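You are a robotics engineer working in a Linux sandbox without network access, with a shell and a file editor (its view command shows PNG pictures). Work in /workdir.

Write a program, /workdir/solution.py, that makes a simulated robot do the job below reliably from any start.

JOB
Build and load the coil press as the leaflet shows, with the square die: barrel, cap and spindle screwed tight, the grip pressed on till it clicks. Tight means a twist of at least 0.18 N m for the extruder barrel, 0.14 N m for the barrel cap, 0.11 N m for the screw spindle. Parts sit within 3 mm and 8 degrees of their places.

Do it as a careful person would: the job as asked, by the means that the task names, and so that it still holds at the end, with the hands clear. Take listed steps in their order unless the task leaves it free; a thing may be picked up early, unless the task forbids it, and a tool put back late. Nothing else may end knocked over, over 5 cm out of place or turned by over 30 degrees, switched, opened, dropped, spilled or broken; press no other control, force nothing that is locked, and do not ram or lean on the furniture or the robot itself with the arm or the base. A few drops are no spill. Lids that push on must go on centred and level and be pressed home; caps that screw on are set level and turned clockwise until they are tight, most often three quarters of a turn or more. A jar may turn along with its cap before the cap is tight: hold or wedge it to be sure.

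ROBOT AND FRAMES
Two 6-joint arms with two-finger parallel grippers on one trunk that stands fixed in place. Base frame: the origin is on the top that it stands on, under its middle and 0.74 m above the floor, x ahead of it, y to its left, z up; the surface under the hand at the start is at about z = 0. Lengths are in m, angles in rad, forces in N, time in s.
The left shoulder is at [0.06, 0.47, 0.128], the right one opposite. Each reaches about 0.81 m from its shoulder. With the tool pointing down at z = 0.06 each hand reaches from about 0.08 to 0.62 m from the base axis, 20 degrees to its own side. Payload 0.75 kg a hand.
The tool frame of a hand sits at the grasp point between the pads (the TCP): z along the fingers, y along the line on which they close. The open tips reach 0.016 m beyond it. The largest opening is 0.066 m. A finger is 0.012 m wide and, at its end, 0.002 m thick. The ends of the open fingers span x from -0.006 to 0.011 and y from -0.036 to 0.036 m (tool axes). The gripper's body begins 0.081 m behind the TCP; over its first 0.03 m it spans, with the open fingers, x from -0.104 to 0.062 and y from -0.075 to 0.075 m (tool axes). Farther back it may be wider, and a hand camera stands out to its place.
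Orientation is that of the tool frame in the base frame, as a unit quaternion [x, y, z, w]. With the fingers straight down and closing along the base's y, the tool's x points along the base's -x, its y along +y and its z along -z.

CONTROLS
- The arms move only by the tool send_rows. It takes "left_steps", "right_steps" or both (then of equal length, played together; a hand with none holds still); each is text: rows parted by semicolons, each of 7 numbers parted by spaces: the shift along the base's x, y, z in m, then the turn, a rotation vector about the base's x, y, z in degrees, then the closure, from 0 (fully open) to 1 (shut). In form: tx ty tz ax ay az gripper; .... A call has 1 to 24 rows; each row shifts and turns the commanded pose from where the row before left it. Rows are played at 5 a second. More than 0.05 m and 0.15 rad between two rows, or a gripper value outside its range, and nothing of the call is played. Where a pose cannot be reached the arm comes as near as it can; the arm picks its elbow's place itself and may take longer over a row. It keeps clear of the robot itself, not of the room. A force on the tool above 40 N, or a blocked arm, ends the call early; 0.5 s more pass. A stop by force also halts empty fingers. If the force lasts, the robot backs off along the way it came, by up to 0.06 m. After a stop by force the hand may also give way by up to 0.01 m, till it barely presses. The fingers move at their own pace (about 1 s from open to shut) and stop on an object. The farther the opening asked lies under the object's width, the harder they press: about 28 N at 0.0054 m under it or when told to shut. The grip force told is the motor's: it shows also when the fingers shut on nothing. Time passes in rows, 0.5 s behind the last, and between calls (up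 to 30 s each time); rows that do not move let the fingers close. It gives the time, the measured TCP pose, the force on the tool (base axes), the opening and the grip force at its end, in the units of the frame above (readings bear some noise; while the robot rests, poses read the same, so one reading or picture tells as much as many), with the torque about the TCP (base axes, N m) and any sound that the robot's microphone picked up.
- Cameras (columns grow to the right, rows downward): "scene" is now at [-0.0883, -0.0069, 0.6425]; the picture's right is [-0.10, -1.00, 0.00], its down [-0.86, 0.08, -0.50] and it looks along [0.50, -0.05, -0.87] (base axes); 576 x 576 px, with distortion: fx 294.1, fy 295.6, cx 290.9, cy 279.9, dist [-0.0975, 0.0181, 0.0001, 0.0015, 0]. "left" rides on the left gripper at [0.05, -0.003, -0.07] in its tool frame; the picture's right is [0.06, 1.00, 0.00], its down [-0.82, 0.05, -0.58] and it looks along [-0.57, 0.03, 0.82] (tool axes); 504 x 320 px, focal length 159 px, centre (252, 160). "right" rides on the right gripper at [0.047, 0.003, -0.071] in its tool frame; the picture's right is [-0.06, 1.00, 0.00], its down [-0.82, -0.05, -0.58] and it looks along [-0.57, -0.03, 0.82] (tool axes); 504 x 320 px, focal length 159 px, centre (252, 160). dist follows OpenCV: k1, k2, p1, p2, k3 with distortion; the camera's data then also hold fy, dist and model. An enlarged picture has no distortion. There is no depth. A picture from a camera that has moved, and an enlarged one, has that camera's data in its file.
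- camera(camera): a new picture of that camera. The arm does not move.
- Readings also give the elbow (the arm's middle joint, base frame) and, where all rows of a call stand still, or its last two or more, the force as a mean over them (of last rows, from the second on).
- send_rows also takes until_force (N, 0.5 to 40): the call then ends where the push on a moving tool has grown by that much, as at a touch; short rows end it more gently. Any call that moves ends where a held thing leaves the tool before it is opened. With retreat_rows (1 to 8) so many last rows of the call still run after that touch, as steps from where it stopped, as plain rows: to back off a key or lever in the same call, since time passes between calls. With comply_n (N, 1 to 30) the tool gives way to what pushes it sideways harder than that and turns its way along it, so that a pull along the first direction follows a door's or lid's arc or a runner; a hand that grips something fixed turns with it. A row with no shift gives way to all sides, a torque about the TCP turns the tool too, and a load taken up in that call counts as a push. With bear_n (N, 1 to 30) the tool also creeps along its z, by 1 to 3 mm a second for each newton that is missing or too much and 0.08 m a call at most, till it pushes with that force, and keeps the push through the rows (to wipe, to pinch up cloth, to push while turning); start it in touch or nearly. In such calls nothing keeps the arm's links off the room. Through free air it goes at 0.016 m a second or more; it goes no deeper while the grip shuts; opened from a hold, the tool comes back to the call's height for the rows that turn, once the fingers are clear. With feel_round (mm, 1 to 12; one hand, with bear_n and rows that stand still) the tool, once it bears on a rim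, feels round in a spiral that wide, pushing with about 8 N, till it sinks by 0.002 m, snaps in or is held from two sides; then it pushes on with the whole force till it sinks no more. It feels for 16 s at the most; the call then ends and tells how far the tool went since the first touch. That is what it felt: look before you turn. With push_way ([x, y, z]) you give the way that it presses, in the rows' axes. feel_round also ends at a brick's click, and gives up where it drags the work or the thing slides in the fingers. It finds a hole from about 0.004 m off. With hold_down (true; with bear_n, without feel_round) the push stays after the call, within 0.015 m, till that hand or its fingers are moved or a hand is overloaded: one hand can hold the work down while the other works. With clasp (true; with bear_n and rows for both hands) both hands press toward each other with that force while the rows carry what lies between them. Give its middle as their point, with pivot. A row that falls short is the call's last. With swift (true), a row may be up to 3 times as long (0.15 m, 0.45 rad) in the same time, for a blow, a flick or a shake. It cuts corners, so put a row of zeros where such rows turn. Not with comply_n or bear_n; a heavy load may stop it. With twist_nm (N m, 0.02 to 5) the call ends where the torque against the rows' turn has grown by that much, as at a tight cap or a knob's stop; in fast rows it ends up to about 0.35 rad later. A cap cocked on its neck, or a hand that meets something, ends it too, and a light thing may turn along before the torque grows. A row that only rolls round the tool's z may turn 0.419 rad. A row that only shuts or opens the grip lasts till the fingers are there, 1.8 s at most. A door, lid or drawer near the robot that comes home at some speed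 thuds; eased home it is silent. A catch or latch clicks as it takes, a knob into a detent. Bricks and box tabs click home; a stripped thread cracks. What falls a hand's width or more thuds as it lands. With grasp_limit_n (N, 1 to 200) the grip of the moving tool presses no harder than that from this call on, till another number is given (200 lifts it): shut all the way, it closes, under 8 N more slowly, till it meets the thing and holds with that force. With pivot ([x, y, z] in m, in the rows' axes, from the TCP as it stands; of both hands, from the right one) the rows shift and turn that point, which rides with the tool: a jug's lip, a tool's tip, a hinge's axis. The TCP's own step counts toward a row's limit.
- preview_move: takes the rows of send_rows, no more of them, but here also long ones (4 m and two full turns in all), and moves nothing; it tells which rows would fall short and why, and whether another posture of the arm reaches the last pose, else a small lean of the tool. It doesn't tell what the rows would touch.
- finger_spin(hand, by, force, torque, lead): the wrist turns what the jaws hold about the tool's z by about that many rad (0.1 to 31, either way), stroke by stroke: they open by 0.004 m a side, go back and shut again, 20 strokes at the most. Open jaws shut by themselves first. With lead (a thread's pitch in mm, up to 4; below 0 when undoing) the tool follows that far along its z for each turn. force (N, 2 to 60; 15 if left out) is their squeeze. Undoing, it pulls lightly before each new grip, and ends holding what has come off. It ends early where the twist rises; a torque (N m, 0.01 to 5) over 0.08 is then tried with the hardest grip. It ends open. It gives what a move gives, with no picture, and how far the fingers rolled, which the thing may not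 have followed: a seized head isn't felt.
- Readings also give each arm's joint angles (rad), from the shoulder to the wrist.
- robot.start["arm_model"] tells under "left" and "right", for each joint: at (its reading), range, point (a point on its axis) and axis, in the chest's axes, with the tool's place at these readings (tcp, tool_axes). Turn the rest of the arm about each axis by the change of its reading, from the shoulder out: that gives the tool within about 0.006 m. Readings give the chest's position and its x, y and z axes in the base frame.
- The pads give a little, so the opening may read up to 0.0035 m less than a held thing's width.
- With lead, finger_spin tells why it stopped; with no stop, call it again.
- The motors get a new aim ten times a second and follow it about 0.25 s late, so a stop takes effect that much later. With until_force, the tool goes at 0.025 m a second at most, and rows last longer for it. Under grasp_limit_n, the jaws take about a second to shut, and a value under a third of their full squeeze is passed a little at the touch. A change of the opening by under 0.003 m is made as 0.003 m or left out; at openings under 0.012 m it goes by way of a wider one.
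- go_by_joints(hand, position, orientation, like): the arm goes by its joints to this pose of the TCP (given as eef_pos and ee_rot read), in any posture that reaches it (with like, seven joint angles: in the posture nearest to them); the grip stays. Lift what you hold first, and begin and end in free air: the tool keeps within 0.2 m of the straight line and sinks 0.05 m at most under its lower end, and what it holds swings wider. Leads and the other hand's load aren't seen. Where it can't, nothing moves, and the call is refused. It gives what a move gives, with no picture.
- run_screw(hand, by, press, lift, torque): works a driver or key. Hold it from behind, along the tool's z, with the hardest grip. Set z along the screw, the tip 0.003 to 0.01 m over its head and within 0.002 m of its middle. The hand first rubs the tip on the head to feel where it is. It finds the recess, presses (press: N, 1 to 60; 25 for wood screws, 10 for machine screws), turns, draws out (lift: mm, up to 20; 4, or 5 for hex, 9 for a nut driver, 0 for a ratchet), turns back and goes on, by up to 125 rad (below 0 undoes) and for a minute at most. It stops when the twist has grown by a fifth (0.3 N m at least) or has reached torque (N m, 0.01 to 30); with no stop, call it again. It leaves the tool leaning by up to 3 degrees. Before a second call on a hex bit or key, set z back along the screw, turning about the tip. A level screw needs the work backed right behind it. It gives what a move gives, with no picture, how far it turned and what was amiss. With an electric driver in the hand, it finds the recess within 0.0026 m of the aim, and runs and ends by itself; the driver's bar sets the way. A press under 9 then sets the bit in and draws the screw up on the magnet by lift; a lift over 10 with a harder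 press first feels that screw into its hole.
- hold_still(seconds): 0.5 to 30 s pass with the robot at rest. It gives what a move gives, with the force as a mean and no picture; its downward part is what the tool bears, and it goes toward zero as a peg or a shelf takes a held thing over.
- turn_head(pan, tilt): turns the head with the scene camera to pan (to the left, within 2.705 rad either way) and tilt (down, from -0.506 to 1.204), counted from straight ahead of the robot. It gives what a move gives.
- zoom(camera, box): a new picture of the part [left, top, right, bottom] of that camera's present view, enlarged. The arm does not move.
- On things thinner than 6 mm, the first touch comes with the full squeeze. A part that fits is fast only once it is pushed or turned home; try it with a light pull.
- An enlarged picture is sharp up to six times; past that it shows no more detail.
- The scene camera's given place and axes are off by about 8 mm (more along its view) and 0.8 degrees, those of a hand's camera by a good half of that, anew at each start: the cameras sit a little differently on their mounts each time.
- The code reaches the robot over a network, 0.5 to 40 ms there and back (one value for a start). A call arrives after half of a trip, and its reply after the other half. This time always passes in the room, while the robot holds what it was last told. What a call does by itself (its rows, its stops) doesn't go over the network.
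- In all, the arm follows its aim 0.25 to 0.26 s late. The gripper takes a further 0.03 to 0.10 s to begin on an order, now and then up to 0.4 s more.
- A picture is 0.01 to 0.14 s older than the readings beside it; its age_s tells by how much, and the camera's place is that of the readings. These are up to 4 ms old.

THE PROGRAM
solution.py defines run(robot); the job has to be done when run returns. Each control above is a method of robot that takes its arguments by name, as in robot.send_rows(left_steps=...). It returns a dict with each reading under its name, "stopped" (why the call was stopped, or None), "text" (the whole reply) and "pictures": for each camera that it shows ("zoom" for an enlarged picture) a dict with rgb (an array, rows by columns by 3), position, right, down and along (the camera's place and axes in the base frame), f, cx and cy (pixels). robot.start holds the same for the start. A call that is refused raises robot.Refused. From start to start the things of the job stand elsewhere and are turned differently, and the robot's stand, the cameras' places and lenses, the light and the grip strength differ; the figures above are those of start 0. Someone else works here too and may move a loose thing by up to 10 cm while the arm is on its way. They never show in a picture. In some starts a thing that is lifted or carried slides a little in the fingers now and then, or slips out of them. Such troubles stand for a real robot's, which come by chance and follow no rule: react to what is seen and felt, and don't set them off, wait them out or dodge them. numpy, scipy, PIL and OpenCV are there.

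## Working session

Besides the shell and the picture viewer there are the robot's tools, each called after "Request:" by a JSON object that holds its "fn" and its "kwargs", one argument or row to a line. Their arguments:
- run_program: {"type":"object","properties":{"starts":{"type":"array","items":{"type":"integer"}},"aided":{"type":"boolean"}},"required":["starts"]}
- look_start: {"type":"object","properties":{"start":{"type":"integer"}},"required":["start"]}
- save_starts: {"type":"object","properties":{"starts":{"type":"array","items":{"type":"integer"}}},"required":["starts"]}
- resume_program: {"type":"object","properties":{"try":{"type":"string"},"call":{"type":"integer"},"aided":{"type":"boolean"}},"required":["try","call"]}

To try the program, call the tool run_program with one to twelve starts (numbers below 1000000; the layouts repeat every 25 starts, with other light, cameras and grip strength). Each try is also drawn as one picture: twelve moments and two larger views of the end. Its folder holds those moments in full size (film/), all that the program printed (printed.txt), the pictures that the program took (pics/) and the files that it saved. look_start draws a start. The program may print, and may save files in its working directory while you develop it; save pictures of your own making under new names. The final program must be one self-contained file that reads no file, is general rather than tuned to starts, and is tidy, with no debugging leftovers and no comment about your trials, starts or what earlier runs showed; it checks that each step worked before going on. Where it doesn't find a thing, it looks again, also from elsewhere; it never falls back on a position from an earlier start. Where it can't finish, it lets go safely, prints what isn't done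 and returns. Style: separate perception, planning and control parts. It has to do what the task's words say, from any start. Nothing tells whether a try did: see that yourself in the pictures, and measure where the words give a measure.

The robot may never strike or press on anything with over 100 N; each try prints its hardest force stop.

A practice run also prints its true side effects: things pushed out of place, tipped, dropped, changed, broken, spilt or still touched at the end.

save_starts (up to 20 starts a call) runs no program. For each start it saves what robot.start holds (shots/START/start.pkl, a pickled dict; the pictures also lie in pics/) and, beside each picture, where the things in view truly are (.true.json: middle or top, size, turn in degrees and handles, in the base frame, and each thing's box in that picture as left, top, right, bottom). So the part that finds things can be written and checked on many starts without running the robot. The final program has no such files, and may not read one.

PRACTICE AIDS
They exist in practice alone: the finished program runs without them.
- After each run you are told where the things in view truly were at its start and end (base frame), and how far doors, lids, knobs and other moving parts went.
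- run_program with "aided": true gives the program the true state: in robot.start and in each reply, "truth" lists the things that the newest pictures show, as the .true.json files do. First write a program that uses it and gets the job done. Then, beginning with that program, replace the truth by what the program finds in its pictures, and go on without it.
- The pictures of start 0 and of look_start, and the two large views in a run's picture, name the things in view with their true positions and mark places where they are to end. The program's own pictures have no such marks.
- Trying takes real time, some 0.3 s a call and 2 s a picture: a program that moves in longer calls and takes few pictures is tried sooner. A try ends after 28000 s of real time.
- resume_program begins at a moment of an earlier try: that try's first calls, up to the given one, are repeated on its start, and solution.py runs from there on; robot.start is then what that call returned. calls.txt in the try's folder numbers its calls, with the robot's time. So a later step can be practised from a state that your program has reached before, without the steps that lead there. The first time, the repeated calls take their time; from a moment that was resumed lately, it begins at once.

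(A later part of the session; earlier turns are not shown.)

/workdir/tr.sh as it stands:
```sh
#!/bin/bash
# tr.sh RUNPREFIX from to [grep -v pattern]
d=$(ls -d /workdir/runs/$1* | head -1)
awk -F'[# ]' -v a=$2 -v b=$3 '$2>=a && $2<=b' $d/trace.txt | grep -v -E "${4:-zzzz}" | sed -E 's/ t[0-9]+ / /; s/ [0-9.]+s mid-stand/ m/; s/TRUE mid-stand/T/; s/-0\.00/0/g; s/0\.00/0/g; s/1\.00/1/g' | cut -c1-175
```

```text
truly, at the start (base frame, m): extruder stand middle [0.514, -0.097, 0.046], turned -80.0 degrees; sealing ring middle [0.489, -0.344, 0.023], turned 91.0 degrees; square die middle [0.578, -0.293, 0.023], turned 91.0 degrees; terracotta clay plug middle [0.415, -0.12, 0.024], turned 91.0 degrees; white clay plug middle [0.528, 0.143, 0.024], turned -21.0 degrees; extruder piston middle [0.606, 0.112, 0.022], turned -178.0 degrees; extruder barrel middle [0.49, -0.231, 0.037], turned 72.0 degrees; barrel cap middle [0.408, 0.03, 0.023], turned 94.0 degrees; screw spindle middle [0.512, 0.251, 0.024], turned 131.0 degrees; black hand grip middle [0.603, 0.276, 0.02], turned -169.0 degrees; coil press leaflet middle [0.204, -0.052, 0.133], turned 77.0 degrees; coil press ware board middle [0.504, -0.074, 0.02], turned 91.0 degrees; strap die middle [0.577, -0.223, 0.023], turned 91.0 degrees; round die middle [0.579, -0.363, 0.023], turned 91.0 degrees; teal t-shirt middle [0.382, 0.415, 0.035], its own corners (two of the hem, then the upper outer ends) [[0.462, 0.409, 0.002], [0.383, 0.389, 0.001], [0.364, 0.513, 0.001], [0.442, 0.341, 0.003]], the middle of its top edge [0.289, 0.467, 0.002], 18% lying open; blue towel middle [0.322, -0.541, 0.019], its own corners [[0.266, -0.623, 0.001], [0.216, -0.476, 0.002], [0.312, -0.466, 0.029], [0.437, -0.581, 0.001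]], 25% lying open
truly, at the end (base frame, m): extruder stand middle [0.512, -0.098, 0.046], turned -80.0 degrees; sealing ring middle [0.512, -0.099, 0.064], turned 102.0 degrees; terracotta clay plug middle [0.512, -0.098, 0.098], turned 50.0 degrees; white clay plug middle [0.512, -0.098, 0.122], turned -81.0 degrees; extruder piston middle [0.511, -0.098, 0.144], turned 78.0 degrees; extruder barrel middle [0.512, -0.098, 0.114], turned -29.0 degrees; barrel cap middle [0.512, -0.098, 0.161], turned -95.0 degrees; screw spindle middle [0.512, -0.098, 0.193], turned -157.0 degrees; black hand grip middle [0.512, -0.098, 0.227], turned 162.0 degrees; blue towel middle [0.322, -0.541, 0.019], its own corners [[0.266, -0.623, 0.001], [0.216, -0.476, 0.002], [0.312, -0.466, 0.029], [0.437, -0.581, 0.001]], 25% lying open; teal t-shirt middle [0.382, 0.415, 0.035], its own corners (two of the hem, then the upper outer ends) [[0.462, 0.409, 0.002], [0.383, 0.389, 0.001], [0.364, 0.513, 0.001], [0.442, 0.341, 0.003]], the middle of its top edge [0.289, 0.467, 0.002], 18% lying open; folded teal t-shirt middle [0.546, 0.668, 0.031], turned 91.0 degrees; folded teal t-shirt middle [0.537, 0.663, 0.01], turned 89.0 degrees; round die middle [0.578, -0.363, 0.023], turned 91.0 degrees
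#97 The sealing ring stayed on the rim.
#126 The sealing ring is in place.
#155 The square die is in place.
#278 The extruder barrel is down and turns no more under a twist of 0.23 N m.
#280 The extruder barrel is in place.
#308 The terracotta clay plug is in place.
#357 The white clay plug is in place.
#407 The extruder piston is in place.
#504 The barrel cap is down and turns no more under a twist of 0.18 N m.
#506 The barrel cap is in place.
#539 Trouble: the right arm has no free way.
#546 Trouble: the right arm has no free way.
#553 Trouble: the right arm has no free way.
#560 Trouble: the right arm has no free way.
#567 Trouble: the right arm has no free way.
#574 Trouble: the right arm has no free way.
#685 The screw spindle is down and turns no more under a twist of 0.14 N m.
#687 The screw spindle is in place.
#715 Trouble: the fingers missed the black hand grip.
#724 Trouble: the black hand grip is not where it was seen.
#793 The black hand grip is in place.
#793 The coil press is built and loaded.

start 1024: the program ran to its end; ended at 1659 s after 720 calls; force stops 0; side effects: none; picture: runs/071_start1024/film.png
truly, at the start (base frame, m): extruder stand middle [0.53, -0.075, 0.046], turned 90.0 degrees; sealing ring middle [0.49, -0.345, 0.023], turned 90.0 degrees; square die middle [0.58, -0.295, 0.023], turned 90.0 degrees; terracotta clay plug middle [0.394, -0.023, 0.024], turned 3.0 degrees; white clay plug middle [0.665, 0.101, 0.016], turned 88.0 degrees; extruder piston middle [0.653, 0.158, 0.016], turned -167.0 degrees; extruder barrel middle [0.373, -0.282, 0.032], turned -168.0 degrees; barrel cap middle [0.411, 0.054, 0.023], turned 67.0 degrees; screw spindle middle [0.408, 0.182, 0.024], turned 19.0 degrees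; black hand grip middle [0.563, 0.222, 0.022], turned -84.0 degrees; coil press leaflet middle [0.214, 0.012, 0.133], turned 85.0 degrees; coil press ware board middle [0.51, -0.075, 0.02], turned 90.0 degrees; strap die middle [0.58, -0.225, 0.023], turned 90.0 degrees; blue towel middle [0.322, -0.541, 0.019], its own corners [[0.266, -0.623, 0.001], [0.216, -0.476, 0.002], [0.312, -0.466, 0.029], [0.437, -0.581, 0.001]], 25% lying open; teal t-shirt middle [0.382, 0.415, 0.035], its own corners (two of the hem, then the upper outer ends) [[0.462, 0.409, 0.002], [0.383, 0.389, 0.001], [0.364, 0.513, 0.001], [0.442, 0.341, 0.003]], the middle of its top edge [0.289, 0.467, 0.002], 18% lying open
truly, at the end (base frame, m): extruder stand middle [0.529, -0.076, 0.046], turned 90.0 degrees; sealing ring middle [0.529, -0.077, 0.064], turned 86.0 degrees; terracotta clay plug middle [0.53, -0.076, 0.098], turned -43.0 degrees; white clay plug middle [0.528, -0.076, 0.122], turned -103.0 degrees; extruder piston middle [0.529, -0.076, 0.144], turned 126.0 degrees; extruder barrel middle [0.529, -0.076, 0.114], turned 47.0 degrees; barrel cap middle [0.529, -0.076, 0.161], turned -129.0 degrees; screw spindle middle [0.529, -0.076, 0.193], turned -163.0 degrees; black hand grip middle [0.529, -0.076, 0.227], turned -146.0 degrees; blue towel middle [0.322, -0.541, 0.019], its own corners [[0.266, -0.623, 0.001], [0.216, -0.476, 0.002], [0.312, -0.466, 0.029], [0.437, -0.581, 0.001]], 25% lying open; teal t-shirt middle [0.382, 0.415, 0.035], its own corners (two of the hem, then the upper outer ends) [[0.462, 0.409, 0.002], [0.383, 0.389, 0.001], [0.364, 0.513, 0.001], [0.442, 0.341, 0.003]], the middle of its top edge [0.289, 0.467, 0.002], 18% lying open; folded teal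 t-shirt middle [0.546, 0.668, 0.031], turned 91.0 degrees; folded teal t-shirt middle [0.537, 0.663, 0.01], turned 89.0 degrees; round die middle [0.579, -0.366, 0.023], turned 90.0 degrees
#102 The sealing ring is in place.
#132 The square die is in place.
#247 The extruder barrel is down and turns no more under a twist of 0.23 N m.
#249 The extruder barrel is in place.
#277 The terracotta clay plug is in place.
#339 The white clay plug is in place.
#395 The extruder piston is in place.
#519 The barrel cap is down and turns no more under a twist of 0.18 N m.
#521 The barrel cap is in place.
#653 The screw spindle is down and turns no more under a twist of 0.14 N m.
#655 The screw spindle is in place.
#718 The black hand grip is in place.
#718 The coil press is built and loaded.

start 1025: the program ran to its end; ended at 1662 s after 715 calls; force stops 0; side effects: none; picture: runs/071_start1025/film.png
truly, at the start (base frame, m): extruder stand middle [0.53, -0.075, 0.046], turned 90.0 degrees; sealing ring middle [0.49, -0.345, 0.023], turned 90.0 degrees; square die middle [0.58, -0.295, 0.023], turned 90.0 degrees; terracotta clay plug middle [0.366, 0.052, 0.018], turned -136.0 degrees; white clay plug middle [0.351, 0.119, 0.016], turned 93.0 degrees; extruder piston middle [0.573, 0.119, 0.022], turned -99.0 degrees; extruder barrel middle [0.436, -0.255, 0.037], turned -52.0 degrees; barrel cap middle [0.395, -0.042, 0.023], turned 157.0 degrees; screw spindle middle [0.446, 0.288, 0.012], turned 10.0 degrees; black hand grip middle [0.549, 0.269, 0.021], turned 152.0 degrees; coil press leaflet middle [0.207, -0.02, 0.133], turned 91.0 degrees; strap die middle [0.58, -0.225, 0.023], turned 90.0 degrees; coil press ware board middle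 [0.51, -0.075, 0.02], turned 90.0 degrees; round die middle [0.58, -0.365, 0.023], turned 90.0 degrees; blue towel middle [0.322, -0.541, 0.019], its own corners [[0.266, -0.623, 0.001], [0.216, -0.476, 0.002], [0.312, -0.466, 0.029], [0.437, -0.581, 0.001]], 25% lying open; teal t-shirt middle [0.382, 0.415, 0.035], its own corners (two of the hem, then the upper outer ends) [[0.462, 0.409, 0.002], [0.383, 0.389, 0.001], [0.364, 0.513, 0.001], [0.442, 0.341, 0.003]], the middle of its top edge [0.289, 0.467, 0.002], 18% lying open
truly, at the end (base frame, m): extruder stand middle [0.525, -0.075, 0.046], turned 92.0 degrees; sealing ring middle [0.527, -0.075, 0.064], turned 91.0 degrees; terracotta clay plug middle [0.526, -0.075, 0.098], turned 128.0 degrees; white clay plug middle [0.526, -0.075, 0.122], turned -21.0 degrees; extruder piston middle [0.525, -0.075, 0.144], turned -135.0 degrees; extruder barrel middle [0.525, -0.075, 0.114], turned -15.0 degrees; barrel cap middle [0.525, -0.075, 0.162], turned -51.0 degrees; screw spindle middle [0.525, -0.075, 0.193], turned -152.0 degrees; black hand grip middle [0.525, -0.075, 0.227], turned -24.0 degrees; blue towel middle [0.322, -0.541, 0.019], its own corners [[0.266, -0.623, 0.001], [0.216, -0.476, 0.002], [0.312, -0.466, 0.029], [0.437, -0.581, 0.001]], 25% lying open; teal t-shirt middle [0.382, 0.415, 0.035], its own corners (two of the hem, then the upper outer ends) [[0.462, 0.409, 0.002], [0.383, 0.389, 0.001], [0.364, 0.513, 0.001], [0.442, 0.341, 0.003]], the middle of its top edge [0.289, 0.467, 0.002], 18% lying open; folded teal t-shirt middle [0.546, 0.668, 0.031], turned 91.0 degrees; folded teal t-shirt middle [0.537, 0.663, 0.01], turned 89.0 degrees; round die middle [0.58, -0.365, 0.023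], turned 90.0 degrees
#102 The sealing ring is in place.
#135 The square die is in place.
#248 The extruder barrel is down and turns no more under a twist of 0.23 N m.
#250 The extruder barrel is in place.
#282 The terracotta clay plug is in place.
#336 The white clay plug is in place.
#386 The extruder piston is in place.
#499 The barrel cap is down and turns no more under a twist of 0.18 N m.
#501 The barrel cap is in place.
#641 The screw spindle is down and turns no more under a twist of 0.14 N m.
#643 The screw spindle is in place.
#713 The black hand grip is in place.
#713 The coil press is built and loaded.

start 1026: the program ran to its end; ended at 1737 s after 782 calls; force stops 0; side effects: none; picture: runs/071_start1026/film.png
truly, at the start (base frame, m): extruder stand middle [0.53, -0.075, 0.046], turned 90.0 degrees; sealing ring middle [0.49, -0.345, 0.023], turned 90.0 degrees; square die middle [0.58, -0.295, 0.023], turned 90.0 degrees; terracotta clay plug middle [0.393, -0.024, 0.024], turned 55.0 degrees; white clay plug middle [0.508, 0.122, 0.024], turned -124.0 degrees; extruder piston middle [0.399, 0.106, 0.022], turned 153.0 degrees; extruder barrel middle [0.399, -0.265, 0.036], turned -172.0 degrees; barrel cap middle [0.667, 0.171, 0.011], turned 81.0 degrees; screw spindle middle [0.618, 0.256, 0.021], turned 129.0 degrees; black hand grip middle [0.49, 0.22, 0.022], turned -23.0 degrees; coil press leaflet middle [0.213, -0.087, 0.133], turned 90.0 degrees; coil press ware board middle [0.51, -0.075, 0.02], turned 90.0 degrees; teal t-shirt middle [0.382, 0.415, 0.035], its own corners (two of the hem, then the upper outer ends) [[0.462, 0.409, 0.002], [0.383, 0.389, 0.001], [0.364, 0.513, 0.001], [0.442, 0.341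, 0.003]], the middle of its top edge [0.289, 0.467, 0.002], 18% lying open; strap die middle [0.58, -0.225, 0.023], turned 90.0 degrees; round die middle [0.58, -0.365, 0.023], turned 90.0 degrees; blue towel middle [0.322, -0.541, 0.019], its own corners [[0.266, -0.623, 0.001], [0.216, -0.476, 0.002], [0.312, -0.466, 0.029], [0.437, -0.581, 0.001]], 25% lying open
truly, at the end (base frame, m): extruder stand middle [0.529, -0.075, 0.046], turned 91.0 degrees; sealing ring middle [0.529, -0.076, 0.064], turned 86.0 degrees; terracotta clay plug middle [0.529, -0.076, 0.098], turned -6.0 degrees; white clay plug middle [0.528, -0.075, 0.122], turned 169.0 degrees; extruder piston middle [0.528, -0.075, 0.144], turned 41.0 degrees; extruder barrel middle [0.529, -0.075, 0.114], turned 62.0 degrees; barrel cap middle [0.529, -0.075, 0.162], turned -167.0 degrees; screw spindle middle [0.529, -0.075, 0.193], turned -140.0 degrees; black hand grip middle [0.529, -0.075, 0.227], turned -137.0 degrees; blue towel middle [0.322, -0.541, 0.019], its own corners [[0.266, -0.623, 0.001], [0.216, -0.476, 0.002], [0.312, -0.466, 0.029], [0.437, -0.581, 0.001]], 25% lying open; teal t-shirt middle [0.382, 0.415, 0.035], its own corners (two of the hem, then the upper outer ends) [[0.462, 0.409, 0.002], [0.383, 0.389, 0.001], [0.364, 0.513, 0.001], [0.442, 0.341, 0.003]], the middle of its top edge [0.289, 0.467, 0.002], 18% lying open; folded teal t-shirt middle [0.546, 0.668, 0.031], turned 91.0 degrees; folded teal t-shirt middle [0.537, 0.663, 0.01], turned 89.0 degrees; round die middle [0.58, -0.366, 0.023], turned 90.0 degrees
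#97 The sealing ring is in place.
#127 The square die is in place.
#276 The extruder barrel is down and turns no more under a twist of 0.23 N m.
#278 The extruder barrel is in place.
#312 The terracotta clay plug is in place.
#366 The white clay plug is in place.
#424 The extruder piston is in place.
#567 The barrel cap is down and turns no more under a twist of 0.18 N m.
#569 The barrel cap is in place.
#714 The screw spindle is down and turns no more under a twist of 0.14 N m.
#716 The screw spindle is in place.
#780 The black hand grip is in place.
#780 The coil press is built and loaded.

start 1027: the program ran to its end; ended at 1783 s after 779 calls; force stops 0; side effects: none; picture: runs/071_start1027/film.png
truly, at the start (base frame, m): extruder stand middle [0.53, -0.075, 0.046], turned 90.0 degrees; sealing ring middle [0.49, -0.345, 0.023], turned 90.0 degrees; square die middle [0.58, -0.295, 0.023], turned 90.0 degrees; terracotta clay plug middle [0.674, 0.051, 0.012], turned 25.0 degrees; white clay plug middle [0.403, -0.118, 0.024], turned 106.0 degrees; extruder piston middle [0.609, 0.042, 0.022], turned -149.0 degrees; extruder barrel middle [0.388, -0.328, 0.035], turned 101.0 degrees; barrel cap middle [0.481, 0.144, 0.023], turned 107.0 degrees; screw spindle middle [0.522, 0.29, 0.018], turned 60.0 degrees; black hand grip middle [0.628, 0.271, 0.02], turned -41.0 degrees; coil press leaflet middle [0.244, -0.032, 0.133], turned 93.0 degrees; folded teal t-shirt middle [0.546, 0.668, 0.031], turned 91.0 degrees; folded teal t-shirt middle [0.537, 0.663, 0.01], turned 89.0 degrees; teal t-shirt middle [0.382, 0.415, 0.035], its own corners (two of the hem, then the upper outer ends) [[0.462, 0.409, 0.002], [0.383, 0.389,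 0.001], [0.364, 0.513, 0.001], [0.442, 0.341, 0.003]], the middle of its top edge [0.289, 0.467, 0.002], 18% lying open; coil press ware board middle [0.51, -0.075, 0.02], turned 90.0 degrees; strap die middle [0.58, -0.225, 0.023], turned 90.0 degrees
truly, at the end (base frame, m): extruder stand middle [0.529, -0.075, 0.046], turned 91.0 degrees; sealing ring middle [0.529, -0.075, 0.064], turned 85.0 degrees; extruder barrel middle [0.529, -0.075, 0.114], turned 36.0 degrees; barrel cap middle [0.529, -0.075, 0.161], turned -92.0 degrees; screw spindle middle [0.529, -0.075, 0.193], turned -147.0 degrees; black hand grip middle [0.529, -0.075, 0.227], turned -163.0 degrees; blue towel middle [0.322, -0.541, 0.019], its own corners [[0.266, -0.623, 0.001], [0.216, -0.476, 0.002], [0.312, -0.466, 0.029], [0.437, -0.581, 0.001]], 25% lying open; teal t-shirt middle [0.382, 0.415, 0.035], its own corners (two of the hem, then the upper outer ends) [[0.462, 0.409, 0.002], [0.383, 0.389, 0.001], [0.364, 0.513, 0.001], [0.442, 0.341, 0.003]], the middle of its top edge [0.289, 0.467, 0.002], 18% lying open; folded teal t-shirt middle [0.546, 0.668, 0.031], turned 91.0 degrees; folded teal t-shirt middle [0.537, 0.663, 0.01], turned 89.0 degrees; round die middle [0.58, -0.365, 0.023], turned 90.0 degrees
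#95 The sealing ring is in place.
#109 Trouble: the square die slipped out of the fingers.
#148 The square die is in place.
#265 The extruder barrel is down and turns no more under a twist of 0.23 N m.
#267 The extruder barrel is in place.
#327 The terracotta clay plug is in place.
#366 The white clay plug is in place.
#426 The extruder piston is in place.
#558 The barrel cap is down and turns no more under a twist of 0.18 N m.
#560 The barrel cap is in place.
#705 The screw spindle is down and turns no more under a twist of 0.14 N m.
#707 The screw spindle is in place.
#777 The black hand grip is in place.
#777 The coil press is built and loaded.

start 1028: the program ran to its end; ended at 1693 s after 769 calls; force stops 0; side effects: none; picture: runs/071_start1028/film.png
truly, at the start (base frame, m): extruder stand middle [0.531, -0.074, 0.046], turned 88.0 degrees; sealing ring middle [0.482, -0.342, 0.023], turned 88.0 degrees; square die middle [0.574, -0.295, 0.023], turned 88.0 degrees; terracotta clay plug middle [0.598, 0.073, 0.024], turned -154.0 degrees; white clay plug middle [0.43, 0.003, 0.024], turned 11.0 degrees; extruder piston middle [0.424, 0.062, 0.022], turned 95.0 degrees; extruder barrel middle [0.374, -0.285, 0.033], turned 148.0 degrees; barrel cap middle [0.499, 0.068, 0.023], turned 78.0 degrees; screw spindle middle [0.59, 0.272, 0.017], turned 106.0 degrees; black hand grip middle [0.529, 0.195, 0.022], turned -36.0 degrees; coil press leaflet middle [0.231, -0.064, 0.133], turned 88.0 degrees; coil press ware board middle [0.511, -0.073, 0.02], turned 88.0 degrees; strap die middle [0.576, -0.225, 0.023], turned 88.0 degrees; teal t-shirt middle [0.382, 0.415, 0.035], its own corners (two of the hem, then the upper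 outer ends) [[0.462, 0.409, 0.002], [0.383, 0.389, 0.001], [0.364, 0.513, 0.001], [0.442, 0.341, 0.003]], the middle of its top edge [0.289, 0.467, 0.002], 18% lying open; round die middle [0.571, -0.365, 0.023], turned 88.0 degrees
truly, at the end (base frame, m): extruder stand middle [0.527, -0.073, 0.046], turned 90.0 degrees; sealing ring middle [0.528, -0.072, 0.064], turned 90.0 degrees; terracotta clay plug middle [0.528, -0.074, 0.098], turned 84.0 degrees; white clay plug middle [0.527, -0.074, 0.122], turned -31.0 degrees; extruder piston middle [0.528, -0.074, 0.144], turned 26.0 degrees; extruder barrel middle [0.527, -0.073, 0.114], turned -103.0 degrees; barrel cap middle [0.527, -0.073, 0.161], turned -124.0 degrees; screw spindle middle [0.527, -0.073, 0.193], turned 132.0 degrees; black hand grip middle [0.527, -0.073, 0.227], turned -99.0 degrees; blue towel middle [0.322, -0.541, 0.019], its own corners [[0.266, -0.623, 0.001], [0.216, -0.476, 0.002], [0.312, -0.466, 0.029], [0.437, -0.581, 0.001]], 25% lying open; teal t-shirt middle [0.382, 0.415, 0.035], its own corners (two of the hem, then the upper outer ends) [[0.462, 0.409, 0.002], [0.383, 0.389, 0.001], [0.364, 0.513, 0.001], [0.442, 0.341, 0.003]], the middle of its top edge [0.289, 0.467, 0.002], 18% lying open; folded teal t-shirt middle [0.546, 0.668, 0.031], turned 91.0 degrees; folded teal t-shirt middle [0.537, 0.663, 0.01], turned 89.0 degrees; round die middle [0.571, -0.365, 0.023], turned 88.0 degrees
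#99 The sealing ring is in place.
#131 The square die is in place.
#143 Trouble: the extruder barrel is not where it was seen.
#251 The extruder barrel is down and turns no more under a twist of 0.23 N m.
#253 The extruder barrel is in place.
#304 The terracotta clay plug is in place.
#333 The white clay plug is in place.
#385 The extruder piston is in place.
#537 The barrel cap is down and turns no more under a twist of 0.18 N m.
#539 The barrel cap is in place.
#691 The screw spindle is down and turns no more under a twist of 0.14 N m.
#693 The screw spindle is in place.
#767 The black hand grip is in place.
#767 The coil press is built and loaded.

start 1029: the program ran to its end; ended at 1814 s after 855 calls; force stops 0; side effects: none; picture: runs/071_start1029/film.png
truly, at the start (base frame, m): extruder stand middle [0.547, -0.071, 0.046], turned 91.0 degrees; sealing ring middle [0.512, -0.342, 0.023], turned 91.0 degrees; square die middle [0.601, -0.29, 0.023], turned 91.0 degrees; terracotta clay plug middle [0.435, -0.033, 0.024], turned 168.0 degrees; white clay plug middle [0.61, 0.038, 0.024], turned 93.0 degrees; extruder piston middle [0.538, 0.117, 0.022], turned -100.0 degrees; extruder barrel middle [0.368, -0.244, 0.025], turned -171.0 degrees; barrel cap middle [0.415, 0.087, 0.023], turned 151.0 degrees; screw spindle middle [0.341, 0.164, 0.012], turned -111.0 degrees; black hand grip middle [0.594, 0.261, 0.022], turned 106.0 degrees; coil press leaflet middle [0.233, -0.094, 0.133], turned 91.0 degrees; coil press ware board middle [0.527, -0.072, 0.02], turned 91.0 degrees; teal t-shirt middle [0.382, 0.415, 0.035], its own corners (two of the hem, then the upper outer ends) [[0.462, 0.409, 0.002], [0.383, 0.389, 0.001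], [0.364, 0.513, 0.001], [0.442, 0.341, 0.003]], the middle of its top edge [0.289, 0.467, 0.002], 18% lying open; strap die middle [0.599, -0.22, 0.023], turned 91.0 degrees; round die middle [0.602, -0.36, 0.023], turned 91.0 degrees; blue towel middle [0.322, -0.541, 0.019], its own corners [[0.266, -0.623, 0.001], [0.216, -0.476, 0.002], [0.312, -0.466, 0.029], [0.437, -0.581, 0.001]], 25% lying open
truly, at the end (base frame, m): extruder stand middle [0.544, -0.072, 0.046], turned 92.0 degrees; sealing ring middle [0.544, -0.072, 0.064], turned 41.0 degrees; square die middle [0.543, -0.073, 0.081], turned 90.0 degrees; white clay plug middle [0.543, -0.073, 0.122], turned -13.0 degrees; extruder piston middle [0.543, -0.073, 0.144], turned 145.0 degrees; extruder barrel middle [0.544, -0.072, 0.114], turned -63.0 degrees; barrel cap middle [0.544, -0.072, 0.161], turned -22.0 degrees; screw spindle middle [0.544, -0.072, 0.193], turned 149.0 degrees; black hand grip middle [0.544, -0.072, 0.227], turned 0.0 degrees; blue towel middle [0.322, -0.541, 0.019], its own corners [[0.266, -0.623, 0.001], [0.216, -0.476, 0.002], [0.312, -0.466, 0.029], [0.437, -0.581, 0.001]], 25% lying open; teal t-shirt middle [0.382, 0.415, 0.035], its own corners (two of the hem, then the upper outer ends) [[0.462, 0.409, 0.002], [0.383, 0.389, 0.001], [0.364, 0.513, 0.001], [0.442, 0.341, 0.003]], the middle of its top edge [0.289, 0.467, 0.002], 18% lying open; folded teal t-shirt middle [0.546, 0.668, 0.031], turned 91.0 degrees; folded teal t-shirt middle [0.537, 0.663, 0.01], turned 89.0 degrees
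#103 The sealing ring is in place.
#132 The square die is in place.
#365 The extruder barrel is down and turns no more under a twist of 0.23 N m.
#367 The extruder barrel is in place.
#394 The terracotta clay plug is in place.
#450 The white clay plug is in place.
#508 The extruder piston is in place.
#654 The barrel cap is down and turns no more under a twist of 0.18 N m.
#656 The barrel cap is in place.
#788 The screw spindle is down and turns no more under a twist of 0.14 N m.
#790 The screw spindle is in place.
#853 The black hand grip is in place.
#853 The coil press is built and loaded.

start 1030: the program ran to its end; ended at 2056 s after 1007 calls; force stops 1, the hardest at 40 N; side effects: none; picture: runs/071_start1030/film.png
truly, at the start (base frame, m): extruder stand middle [0.535, -0.034, 0.046], turned -88.0 degrees; sealing ring middle [0.49, -0.345, 0.023], turned 90.0 degrees; square die middle [0.58, -0.295, 0.023], turned 90.0 degrees; terracotta clay plug middle [0.477, 0.115, 0.024], turned -91.0 degrees; white clay plug middle [0.418, 0.052, 0.024], turned -167.0 degrees; extruder piston middle [0.577, 0.155, 0.022], turned 178.0 degrees; extruder barrel middle [0.395, -0.325, 0.036], turned 139.0 degrees; barrel cap middle [0.651, 0.135, 0.02], turned 180.0 degrees; screw spindle middle [0.356, 0.158, 0.012], turned -133.0 degrees; black hand grip middle [0.385, 0.237, 0.022], turned 5.0 degrees; coil press leaflet middle [0.23, -0.075, 0.133], turned 90.0 degrees; coil press ware board middle [0.51, -0.075, 0.02], turned 90.0 degrees; teal t-shirt middle [0.382, 0.415, 0.035], its own corners (two of the hem, then the upper outer ends) [[0.462, 0.409, 0.002], [0.383, 0.389, 0.001], [0.364, 0.513, 0.001], [0.442, 0.341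, 0.003]], the middle of its top edge [0.289, 0.467, 0.002], 18% lying open; strap die middle [0.58, -0.225, 0.023], turned 90.0 degrees; round die middle [0.58, -0.365, 0.023], turned 90.0 degrees; blue towel middle [0.322, -0.541, 0.019], its own corners [[0.266, -0.623, 0.001], [0.216, -0.476, 0.002], [0.312, -0.466, 0.029], [0.437, -0.581, 0.001]], 25% lying open
truly, at the end (base frame, m): extruder stand middle [0.531, -0.036, 0.046], turned -87.0 degrees; sealing ring middle [0.531, -0.037, 0.064], turned 88.0 degrees; terracotta clay plug middle [0.531, -0.036, 0.098], turned -40.0 degrees; white clay plug middle [0.531, -0.036, 0.122], turned -100.0 degrees; extruder piston middle [0.532, -0.037, 0.144], turned -126.0 degrees; extruder barrel middle [0.531, -0.036, 0.114], turned 78.0 degrees; barrel cap middle [0.531, -0.036, 0.161], turned -18.0 degrees; screw spindle middle [0.531, -0.036, 0.193], turned 101.0 degrees; black hand grip middle [0.531, -0.036, 0.227], turned -55.0 degrees; blue towel middle [0.322, -0.541, 0.019], its own corners [[0.266, -0.623, 0.001], [0.216, -0.476, 0.002], [0.312, -0.466, 0.029], [0.437, -0.581, 0.001]], 25% lying open; teal t-shirt middle [0.382, 0.415, 0.035], its own corners (two of the hem, then the upper outer ends) [[0.462, 0.409, 0.002], [0.383, 0.389, 0.001], [0.364, 0.513, 0.001], [0.442, 0.341, 0.003]], the middle of its top edge [0.289, 0.467, 0.002], 18% lying open; folded teal t-shirt middle [0.546, 0.668, 0.031], turned 91.0 degrees; folded teal t-shirt middle [0.537, 0.663, 0.01], turned 89.0 degrees; round die middle [0.579, -0.366, 0.023], turned 90.0 degrees
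#82 Trouble: the fingers missed the sealing ring.
#119 The sealing ring is in place.
#148 The square die is in place.
#415 The extruder barrel is down and turns no more under a twist of 0.23 N m.
#417 The extruder barrel is in place.
#456 The terracotta clay plug is in place.
#494 The white clay plug is in place.
#507 Trouble: the extruder piston is not where it was seen.
#550 The extruder piston is in place.
#769 The barrel cap is down and turns no more under a twist of 0.18 N m.
#771 The barrel cap is in place.
#935 The screw spindle is down and turns no more under a twist of 0.14 N m.
#937 The screw spindle is in place.
#1005 The black hand grip is in place.
#1005 The coil press is built and loaded.

start 1032: the program ran to its end; ended at 1881 s after 842 calls; force stops 0; side effects: none; picture: runs/071_start1032/film.png
truly, at the start (base frame, m): extruder stand middle [0.53, -0.075, 0.046], turned 90.0 degrees; sealing ring middle [0.49, -0.345, 0.023], turned 90.0 degrees; square die middle [0.58, -0.295, 0.023], turned 90.0 degrees; terracotta clay plug middle [0.556, 0.078, 0.024], turned -17.0 degrees; white clay plug middle [0.356, 0.141, 0.016], turned 88.0 degrees; extruder piston middle [0.626, 0.072, 0.022], turned 125.0 degrees; extruder barrel middle [0.409, -0.317, 0.037], turned -41.0 degrees; barrel cap middle [0.385, -0.129, 0.023], turned -101.0 degrees; screw spindle middle [0.488, 0.232, 0.024], turned -70.0 degrees; black hand grip middle [0.423, 0.272, 0.02], turned -89.0 degrees; coil press leaflet middle [0.207, -0.082, 0.133], turned 90.0 degrees; teal t-shirt middle [0.382, 0.415, 0.035], its own corners (two of the hem, then the upper outer ends) [[0.462, 0.409, 0.002], [0.383, 0.389, 0.001], [0.364, 0.513, 0.001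], [0.442, 0.341, 0.003]], the middle of its top edge [0.289, 0.467, 0.002], 18% lying open; coil press ware board middle [0.51, -0.075, 0.02], turned 90.0 degrees; strap die middle [0.58, -0.225, 0.023], turned 90.0 degrees; round die middle [0.58, -0.365, 0.023], turned 90.0 degrees; blue towel middle [0.322, -0.541, 0.019], its own corners [[0.266, -0.623, 0.001], [0.216, -0.476, 0.002], [0.312, -0.466, 0.029], [0.437, -0.581, 0.001]], 25% lying open
truly, at the end (base frame, m): extruder stand middle [0.529, -0.076, 0.046], turned 90.0 degrees; sealing ring middle [0.529, -0.075, 0.064], turned 84.0 degrees; terracotta clay plug middle [0.528, -0.076, 0.098], turned -82.0 degrees; white clay plug middle [0.528, -0.075, 0.122], turned -44.0 degrees; extruder piston middle [0.528, -0.076, 0.144], turned 25.0 degrees; extruder barrel middle [0.529, -0.076, 0.114], turned 53.0 degrees; barrel cap middle [0.529, -0.076, 0.161], turned -40.0 degrees; screw spindle middle [0.529, -0.076, 0.193], turned -139.0 degrees; black hand grip middle [0.529, -0.076, 0.227], turned 57.0 degrees; blue towel middle [0.322, -0.541, 0.019], its own corners [[0.266, -0.623, 0.001], [0.216, -0.476, 0.002], [0.312, -0.466, 0.029], [0.437, -0.581, 0.001]], 25% lying open; teal t-shirt middle [0.382, 0.415, 0.035], its own corners (two of the hem, then the upper outer ends) [[0.462, 0.409, 0.002], [0.383, 0.389, 0.001], [0.364, 0.513, 0.001], [0.442, 0.341, 0.003]], the middle of its top edge [0.289, 0.467, 0.002], 18% lying open; folded teal t-shirt middle [0.546, 0.668, 0.031], turned 91.0 degrees; folded teal t-shirt middle [0.537, 0.663, 0.01], turned 89.0 degrees; round die middle [0.58, -0.365, 0.023], turned 90.0 degrees
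#75 Trouble: stopped in row 10 (right hand): the held thing left the tool; the commanded pose is now the measured one.
#76 Trouble: the sealing ring slipped out of the fingers.
#118 The sealing ring is in place.
#145 The square die is in place.
#275 The extruder barrel is down and turns no more under a twist of 0.23 N m.
#277 The extruder barrel is in place.
#313 Trouble: the terracotta clay plug does not lie as it was seen.
#375 The terracotta clay plug is in place.
#436 The white clay plug is in place.
#496 The extruder piston is in place.
#613 The barrel cap is down and turns no more under a twist of 0.18 N m.
#615 The barrel cap is in place.
#770 The screw spindle is down and turns no more under a twist of 0.14 N m.
#772 The screw spindle is in place.
#840 The black hand grip is in place.
#840 The coil press is built and loaded.
```

```bash
cd /workdir; ./tr.sh 071_start1023 504 600 | grep -v "place \|foot" | cut -c1-150; echo; grep -h "STOP" runs/071_start*/trace.txt | grep -v "torque grew" | cut -c1-150; grep -h "snag\|folds" runs/071_start*/trace.txt | cut -c1-80
```

```text
#504  c88 r barrel cap [507.7 -94.8 150.4](0 -0.02 1) e0.92 c1 s0.92 d [0.1 -0.1 -0.1] m [0.1 -0.1 148.9] T [0.0 0.0 149.0] y-95 t0
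#504   on press [0.0 -0.1 137.9](-0.01 0 1) yaw -100
#504 >> The barrel cap is down and turns no more under a twist of 0.18 N m.
#506 >> The barrel cap is in place.
#506 checkpoint 7 call 506
#506 ===== screw spindle wall 1488
#506   delivery l cost 3.6 1.6s
#506   delivery r cost inf 0.1s
#512  c89 l crew spindle [467.5 238.4 16.6](0.94 0.31 0.15) e0.62 c0.99 s0.48 d [-10.9 -9.2 8.4] m [-3.6 345.6 10.0] T [0.0 347.0 12.0] y131 t81
#513  c90 l wooden block [414.1 204.9 7.6](0.01 0 1) e0.94 c0.50 s0.19 d [-5.5 -5.1 -3.3] 0.2s
#513   delivery l cost 3.7 1.8s
#513   ferry left 9.3 s cost 2.4
#513 PICK l screw spindle cost 2.4 lean 75 tool [ 0.38  0.13 -0.92] -> [406.1 87.9 25.3](0 -1 0)
#516  c91 l crew spindle [465.8 239.4 14.4](0.94 0.31 0.16) e0.68 c1 s0.53 d [-1.7 0.8 -1.9] m [-5.3 346.4 8.1] T [0.0 347.0 12.0] y131 t81
#519 shut 200 op 27.0 F 33
#521  c92 l crew spindle [465.2 240.0 55.2](0.94 0.31 0.13) e0.70 c1 s0.65 d [0.3 -0.6 0.5] m [-5.7 346.8 47.9] T [-1.0 348.0 51.0] y134 t81
#521 held [56.9 0.6 -4.7](-0.96 -0.01 0.28) op 0.027
#521 picked held [56.9 0.6 -4.7](-0.96 -0.01 0.28) op 0.027
#521 LAY l screw spindle [406.1 87.9 25.3](0 -1 0)
#524  c93 l crew spindle [406.9 86.4 69.4](-0.01 -1 0.04) e0.67 c1 s0.61 d [-0.2 -0.1 -1.2] m [-101.0 142.4 58.6] T [-100.0 142.0 59.0] y3 t89
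#524 held [57.6 0.2 -1.8](-0.97 0 0.23) op 0.027
#528   delivery l cost inf 1.1s
#528   delivery r cost 1.2 1.2s
#535  c94 r crew spindle [405.4 91.1 19.0](0.04 -0.99 0.15) e0.70 c0.99 s0.67 d [0.9 4.6 -1.7] m [-100.6 147.5 12.4] T [-99.0 145.0 12.0] y23 t81
#535   delivery r cost 1.0 1.0s
#535 PICK r screw spindle cost 1.0 lean 52 tool [-0.02  0.49 -0.87] -> [507.6 -94.9 172.4](0 0 1)
#539 >> Trouble: the right arm has no free way.
#539   delivery l cost inf 1.2s
#539   delivery r cost 1.0 1.1s
#542  c95 r crew spindle [405.9 91.0 19.0](0.04 -0.99 0.15) e0.70 c0.99 s0.62 d [0.3 -0.1 -0.0] m [-100.3 147.4 12.3] T [-99.0 145.0 12.0] y23 t81
#542   delivery r cost 1.0 1.1s
#542 PICK r screw spindle cost 1.0 lean 52 tool [-0.02  0.49 -0.87] -> [507.6 -94.9 172.4](0 0 1)
#546 >> Trouble: the right arm has no free way.
#546   delivery l cost inf 1.2s
#546   delivery r cost 1.0 0.9s
#549  c96 r crew spindle [406.0 90.8 18.9](0.04 -0.99 0.15) e0.70 c0.99 s0.63 d [0.1 -0.2 -0.1] m [-100.2 147.2 12.3] T [-99.0 145.0 12.0] y23 t81
#549   delivery r cost 1.0 1.0s
#549 PICK r screw spindle cost 1.0 lean 52 tool [-0.02  0.49 -0.87] -> [507.6 -94.9 172.4](0 0 1)
#553 >> Trouble: the right arm has no free way.
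#553   delivery l cost inf 1.0s
#553   delivery r cost 1.0 0.9s
#556  c97 r crew spindle [405.8 91.1 19.1](0.04 -0.99 0.15) e0.69 c0.99 s0.61 d [-0.2 0.3 0.2] m [-100.3 147.5 12.4] T [-99.0 145.0 12.0] y23 t81
#556   delivery r cost 1.0 0.8s
#556 PICK r screw spindle cost 1.0 lean 52 tool [-0.02  0.49 -0.87] -> [507.6 -94.9 172.4](0 0 1)
#560 >> Trouble: the right arm has no free way.
#560   delivery l cost inf 0.9s
#560   delivery r cost 1.0 0.7s
#563  c98 r crew spindle [405.6 90.9 18.6](0.04 -0.99 0.15) e0.72 c0.99 s0.65 d [-0.2 -0.2 -0.5] m [-100.5 147.3 12.0] T [-99.0 145.0 12.0] y23 t81
#563   delivery r cost 1.0 0.8s
#563 PICK r screw spindle cost 1.0 lean 52 tool [-0.02  0.49 -0.87] -> [507.6 -94.9 172.4](0 0 1)
#567 >> Trouble: the right arm has no free way.
#567   delivery l cost inf 0.8s
#567   delivery r cost 1.0 0.8s
#570  c99 r crew spindle [405.6 91.2 19.2](0.04 -0.99 0.15) e0.71 c0.99 s0.67 d [0.0 0.2 0.6] m [-100.5 147.5 12.6] T [-99.0 145.0 12.0] y23 t81
#570   delivery r cost 1.0 0.6s
#570 PICK r screw spindle cost 1.0 lean 52 tool [-0.02  0.49 -0.87] -> [507.6 -94.9 172.4](0 0 1)
#574 >> Trouble: the right arm has no free way.
#574   delivery l cost inf 1.0s
#574   delivery r cost 1.0 0.9s
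#577  c100 r crew spindle [405.5 90.8 19.1](0.04 -0.99 0.15) e0.69 c0.99 s0.63 d [-0.1 -0.4 0.0] m [-100.6 147.2 12.6] T [-99.0 145.0 12.0] y23 t81
#577   delivery r cost 1.1 0.7s
#577 PICK r screw spindle cost 1.1 lean 46 tool [ 0.04  0.58 -0.81] -> [507.6 -94.9 172.4](0 0 1)
#580  c101 r crew spindle [405.3 90.9 19.9](0.04 -0.99 0.15) e0.66 c1 s0.62 d [-0.2 0.1 0.8] m [-100.8 147.3 13.4] T [-99.0 145.0 12.0] y23 t81
#583 shut 200 op 27.0 F 33
#585  c102 r crew spindle [407.6 91.4 56.6](0.03 -0.99 0.17) e0.61 c1 s0.57 d [0.0 0.8 0.2] m [-98.9 147.9 50.8] T [-98.0 146.0 49.0] y24 t80
#585 held [46.6 0.7 52.8](-0.72 -0.01 -0.70) op 0.027
#585 picked held [46.6 0.7 52.8](-0.72 -0.01 -0.70) op 0.027
#590  c103 r stand [508.2 -91.5 13.0](0 -0.01 1) e0.85 c1 s0.64 d [0.4 3.0 0.6] 0.5s
#592  c104 r crew spindle [506.0 -94.7 192.2](0 0 1) e0.75 c1 s0.66 d [0.0 0.2 -0.1] m [-1.6 -0.9 218.2] T [-1.0 0.0 219.0] y-134 t1
#592 held [46.4 0.7 53.1](-0.71 -0.01 -0.70) op 0.027
#592 LEAD r screw spindle lean 45 stretch 0.87 [0.0 0.0]
#597 led in 1 [0.3 -0.3 152.0] tilt 0.01 F [-15. -18.  -4.] op 27.0
#598  c105 r crew spindle [507.2 -94.5 164.7](0 0 1) e0.72 c1 s0.64 d [-0.3 -0.2 -0.3] m [-0.1 -0.8 190.7] T [0.0 0.0 192.0] y169 t0
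#598   on press [-0.7 0.4 151.7](0 0 1) yaw -89

#108 t280 STOP stopped in row 5 (right hand): the held thing left the tool; the commanded pose is now the measured one
#445 t908 STOP stopped in row 8 (left hand): the force on the tool passed its limit at 40 N (the readings are from after the 
#75 t227 STOP stopped in row 10 (right hand): the held thing left the tool; the commanded pose is now the measured one
#78 t237 STOP stopped in row 18 (right hand): the held thing left the tool; the commanded pose is now the measured one
#332 t745 STOP stopped in row 8 (left hand): the force on the tool passed its limit at 40 N (the readings are from after the 
#346 t764 STOP stopped in row 15 (left hand): the force on the tool passed its limit at 40 N (the readings are from after the
#741 t1979  c128 folds 1198 near 1.3
#741 t1979 snag 8.1 pinch z 12.9 op 0.066
#508 t1131  c89 folds 998 near 11.3
#508 t1131 snag 1.6 pinch z 56.6 op 0.044
#567 t1268  c95 folds 280 near 28.6
#567 t1268 snag 0.0 pinch z 56.6 op 0.044
#785 t1751  c124 folds 562 near 18.4
#785 t1751 snag 0.0 pinch z 11.8 op 0.066
#562 t1209  c98 folds 1679 near 2.0
#562 t1209 snag 2.6 pinch z 61.8 op 0.034
#531 t1132  c88 folds 1671 near 2.6
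#531 t1132 snag 3.6 pinch z 62.9 op 0.044
#517 t1122  c85 folds 1647 near 2.4
#517 t1122 snag 1.5 pinch z 63.7 op 0.044
```

```bash
cd /workdir; for s in 1047 1030; do grep -n -B7 -A4 "STOP.*force" runs/071_start$s/trace.txt | grep -v "place \|delivery" | cut -c1-170; echo; done
```

```text
229-#326 t736  c57 l stand [520.9 -74.9 12.7](-0.00 0.00 1.00) e0.79 c1.00 s0.35 d [0.0 0.7 -1.1] 0.7s
230-#328 t738  c58 l te clay plug [520.6 -73.8 180.4](-0.01 0.01 1.00) e0.68 c1.00 s0.58 d [-0.3 0.3 0.3] 0.5s mid-stand [0.2 1.2 179.7] TRUE mid-stand [1.0 1.0 180.0] y7
231-#328 t738 held [23.1 -0.1 21.5](-0.90 0.00 -0.44) op 0.0302
232-#328 t738 LEAD l white clay plug lean 64 stretch 0.92 [0.0 0.0]
233-#329 t740     foot [-2.6 1.7 161.2] aim [-1.6 1.9 160.0] tilt 0.15 F [-20  21  -6]
234-#330 t741     foot [-1.3 1.2 159.8] aim [-1.7 1.9 160.0] tilt 0.15 F [-20  22  -6]
235-#331 t743     foot [-2.6 2.9 146.8] aim [-1.6 1.9 150.0] tilt 0.15 F [ 25 -27   5]
236:#332 t745 STOP stopped in row 8 (left hand): the force on the tool passed its limit at 40 N (the readings are from after the 
237-#332 t745     foot [-0.9 1.1 136.9] aim [1.6 -1.9 149.0] tilt 0.19 F [ 9 -8  8]
238-#333 t748     foot [-0.3 -0.3 144.6] aim [0.6 -0.8 139.0] tilt 0.00 F [ 16 -16   0]
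239-#333 t748 led in 0 [-0.3 -0.3 144.6] tilt 0.00 F [ 16. -16.   0.] op 30.2
240-#334 t748  c59 l te clay plug [520.2 -75.4 157.3](-0.01 0.00 1.00) e0.76 c1.00 s0.58 d [0.1 -0.2 0.1] 0.6s mid-stand [-0.2 -0.5 156.7] TRUE mid-stand [0.0 -1.0 157.0]
--
246-#340 t754  c61 l stand [521.5 -75.5 12.4](-0.00 0.00 1.00) e0.78 c1.00 s0.36 d [1.0 -0.6 -0.3] 0.6s
247-#342 t756  c62 l te clay plug [519.9 -76.7 186.6](0.01 -0.01 1.00) e0.79 c1.00 s0.64 d [0.1 -0.1 -0.2] 0.4s mid-stand [-0.8 -1.7 186.2] TRUE mid-stand [0.0 -3.0 186.0
248-#342 t756 held [23.3 -0.1 21.6](-0.91 -0.00 -0.42) op 0.0302
249-#342 t756 LEAD l white clay plug lean 65 stretch 0.91 [2.0 0.0]
250-#343 t758     foot [-0.1 2.2 157.7] aim [-0.3 0.4 160.0] tilt 0.14 F [-19  20  -5]
251-#344 t758     foot [0.1 0.6 159.2] aim [-0.3 0.5 159.8] tilt 0.15 F [-17  16  -4]
252-#345 t760     foot [-1.8 2.1 137.1] aim [-0.3 0.4 150.0] tilt 0.18 F [1 0 6]
253:#346 t764 STOP stopped in row 15 (left hand): the force on the tool passed its limit at 40 N (the readings are from after the
254-#346 t764     foot [1.9 1.6 137.1] aim [2.9 -3.4 149.0] tilt 0.19 F [-10  13   1]
255-#347 t767     foot [1.7 -0.9 135.9] aim [1.9 -2.3 139.0] tilt 0.01 F [ 15 -12  -2]
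256-#347 t767 led in 0 [1.7 -0.9 135.9] tilt 0.01 F [ 15. -12.  -2.] op 30.2
257-#348 t767  c63 l te clay plug [522.4 -75.8 148.1](0.04 -0.05 1.00) e0.70 c1.00 s0.44 d [0.4 -0.3 -0.2] 0.6s mid-stand [2.2 -1.4 147.6] TRUE mid-stand [1.0 -1.0 148.0]

220-#438 t898 LEAD l terracotta clay plug lean 56 stretch 0.91 [0.0 0.0]
221-#439 t900     foot [-3.2 3.8 156.0] aim [-1.7 1.8 160.0] tilt 0.15 F [-21  21  -9]
222-#440 t901     foot [-0.6 1.4 160.5] aim [-1.8 1.9 160.0] tilt 0.14 F [-12  12  -2]
223-#441 t902     foot [-1.0 0.5 159.6] aim [-1.7 1.8 159.6] tilt 0.14 F [ 6 -7  6]
224-#442 t903     foot [-2.3 3.9 158.4] aim [-1.7 1.8 159.6] tilt 0.16 F [-21  20  -8]
225-#443 t904     foot [-1.3 1.4 161.6] aim [-1.7 1.9 160.2] tilt 0.15 F [-14  14  -4]
226-#444 t906     foot [-2.2 2.9 145.7] aim [-1.7 1.8 150.0] tilt 0.16 F [ 24 -26   8]
227:#445 t908 STOP stopped in row 8 (left hand): the force on the tool passed its limit at 40 N (the readings are from after the 
228-#445 t908     foot [-2.3 2.7 138.8] aim [1.7 -1.8 149.0] tilt 0.18 F [ 14 -14  11]
229-#446 t911     foot [0.2 0.3 138.8] aim [0.7 -0.7 139.0] tilt 0.01 F [ 17 -16   0]
230-#446 t911 led in 0 [0.2 0.3 138.8] tilt 0.01 F [ 17. -16.   0.] op 30.2
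231-#447 t911  c59 l ta clay plug [548.0 -39.6 150.1](0.06 -0.04 1.00) e0.62 c1.00 s0.43 d [0.8 5.1 -0.2] 0.6s mid-stand [1.1 5.3 150.7] TRUE mid-stand [1.0 0.0 150.0] y-
```

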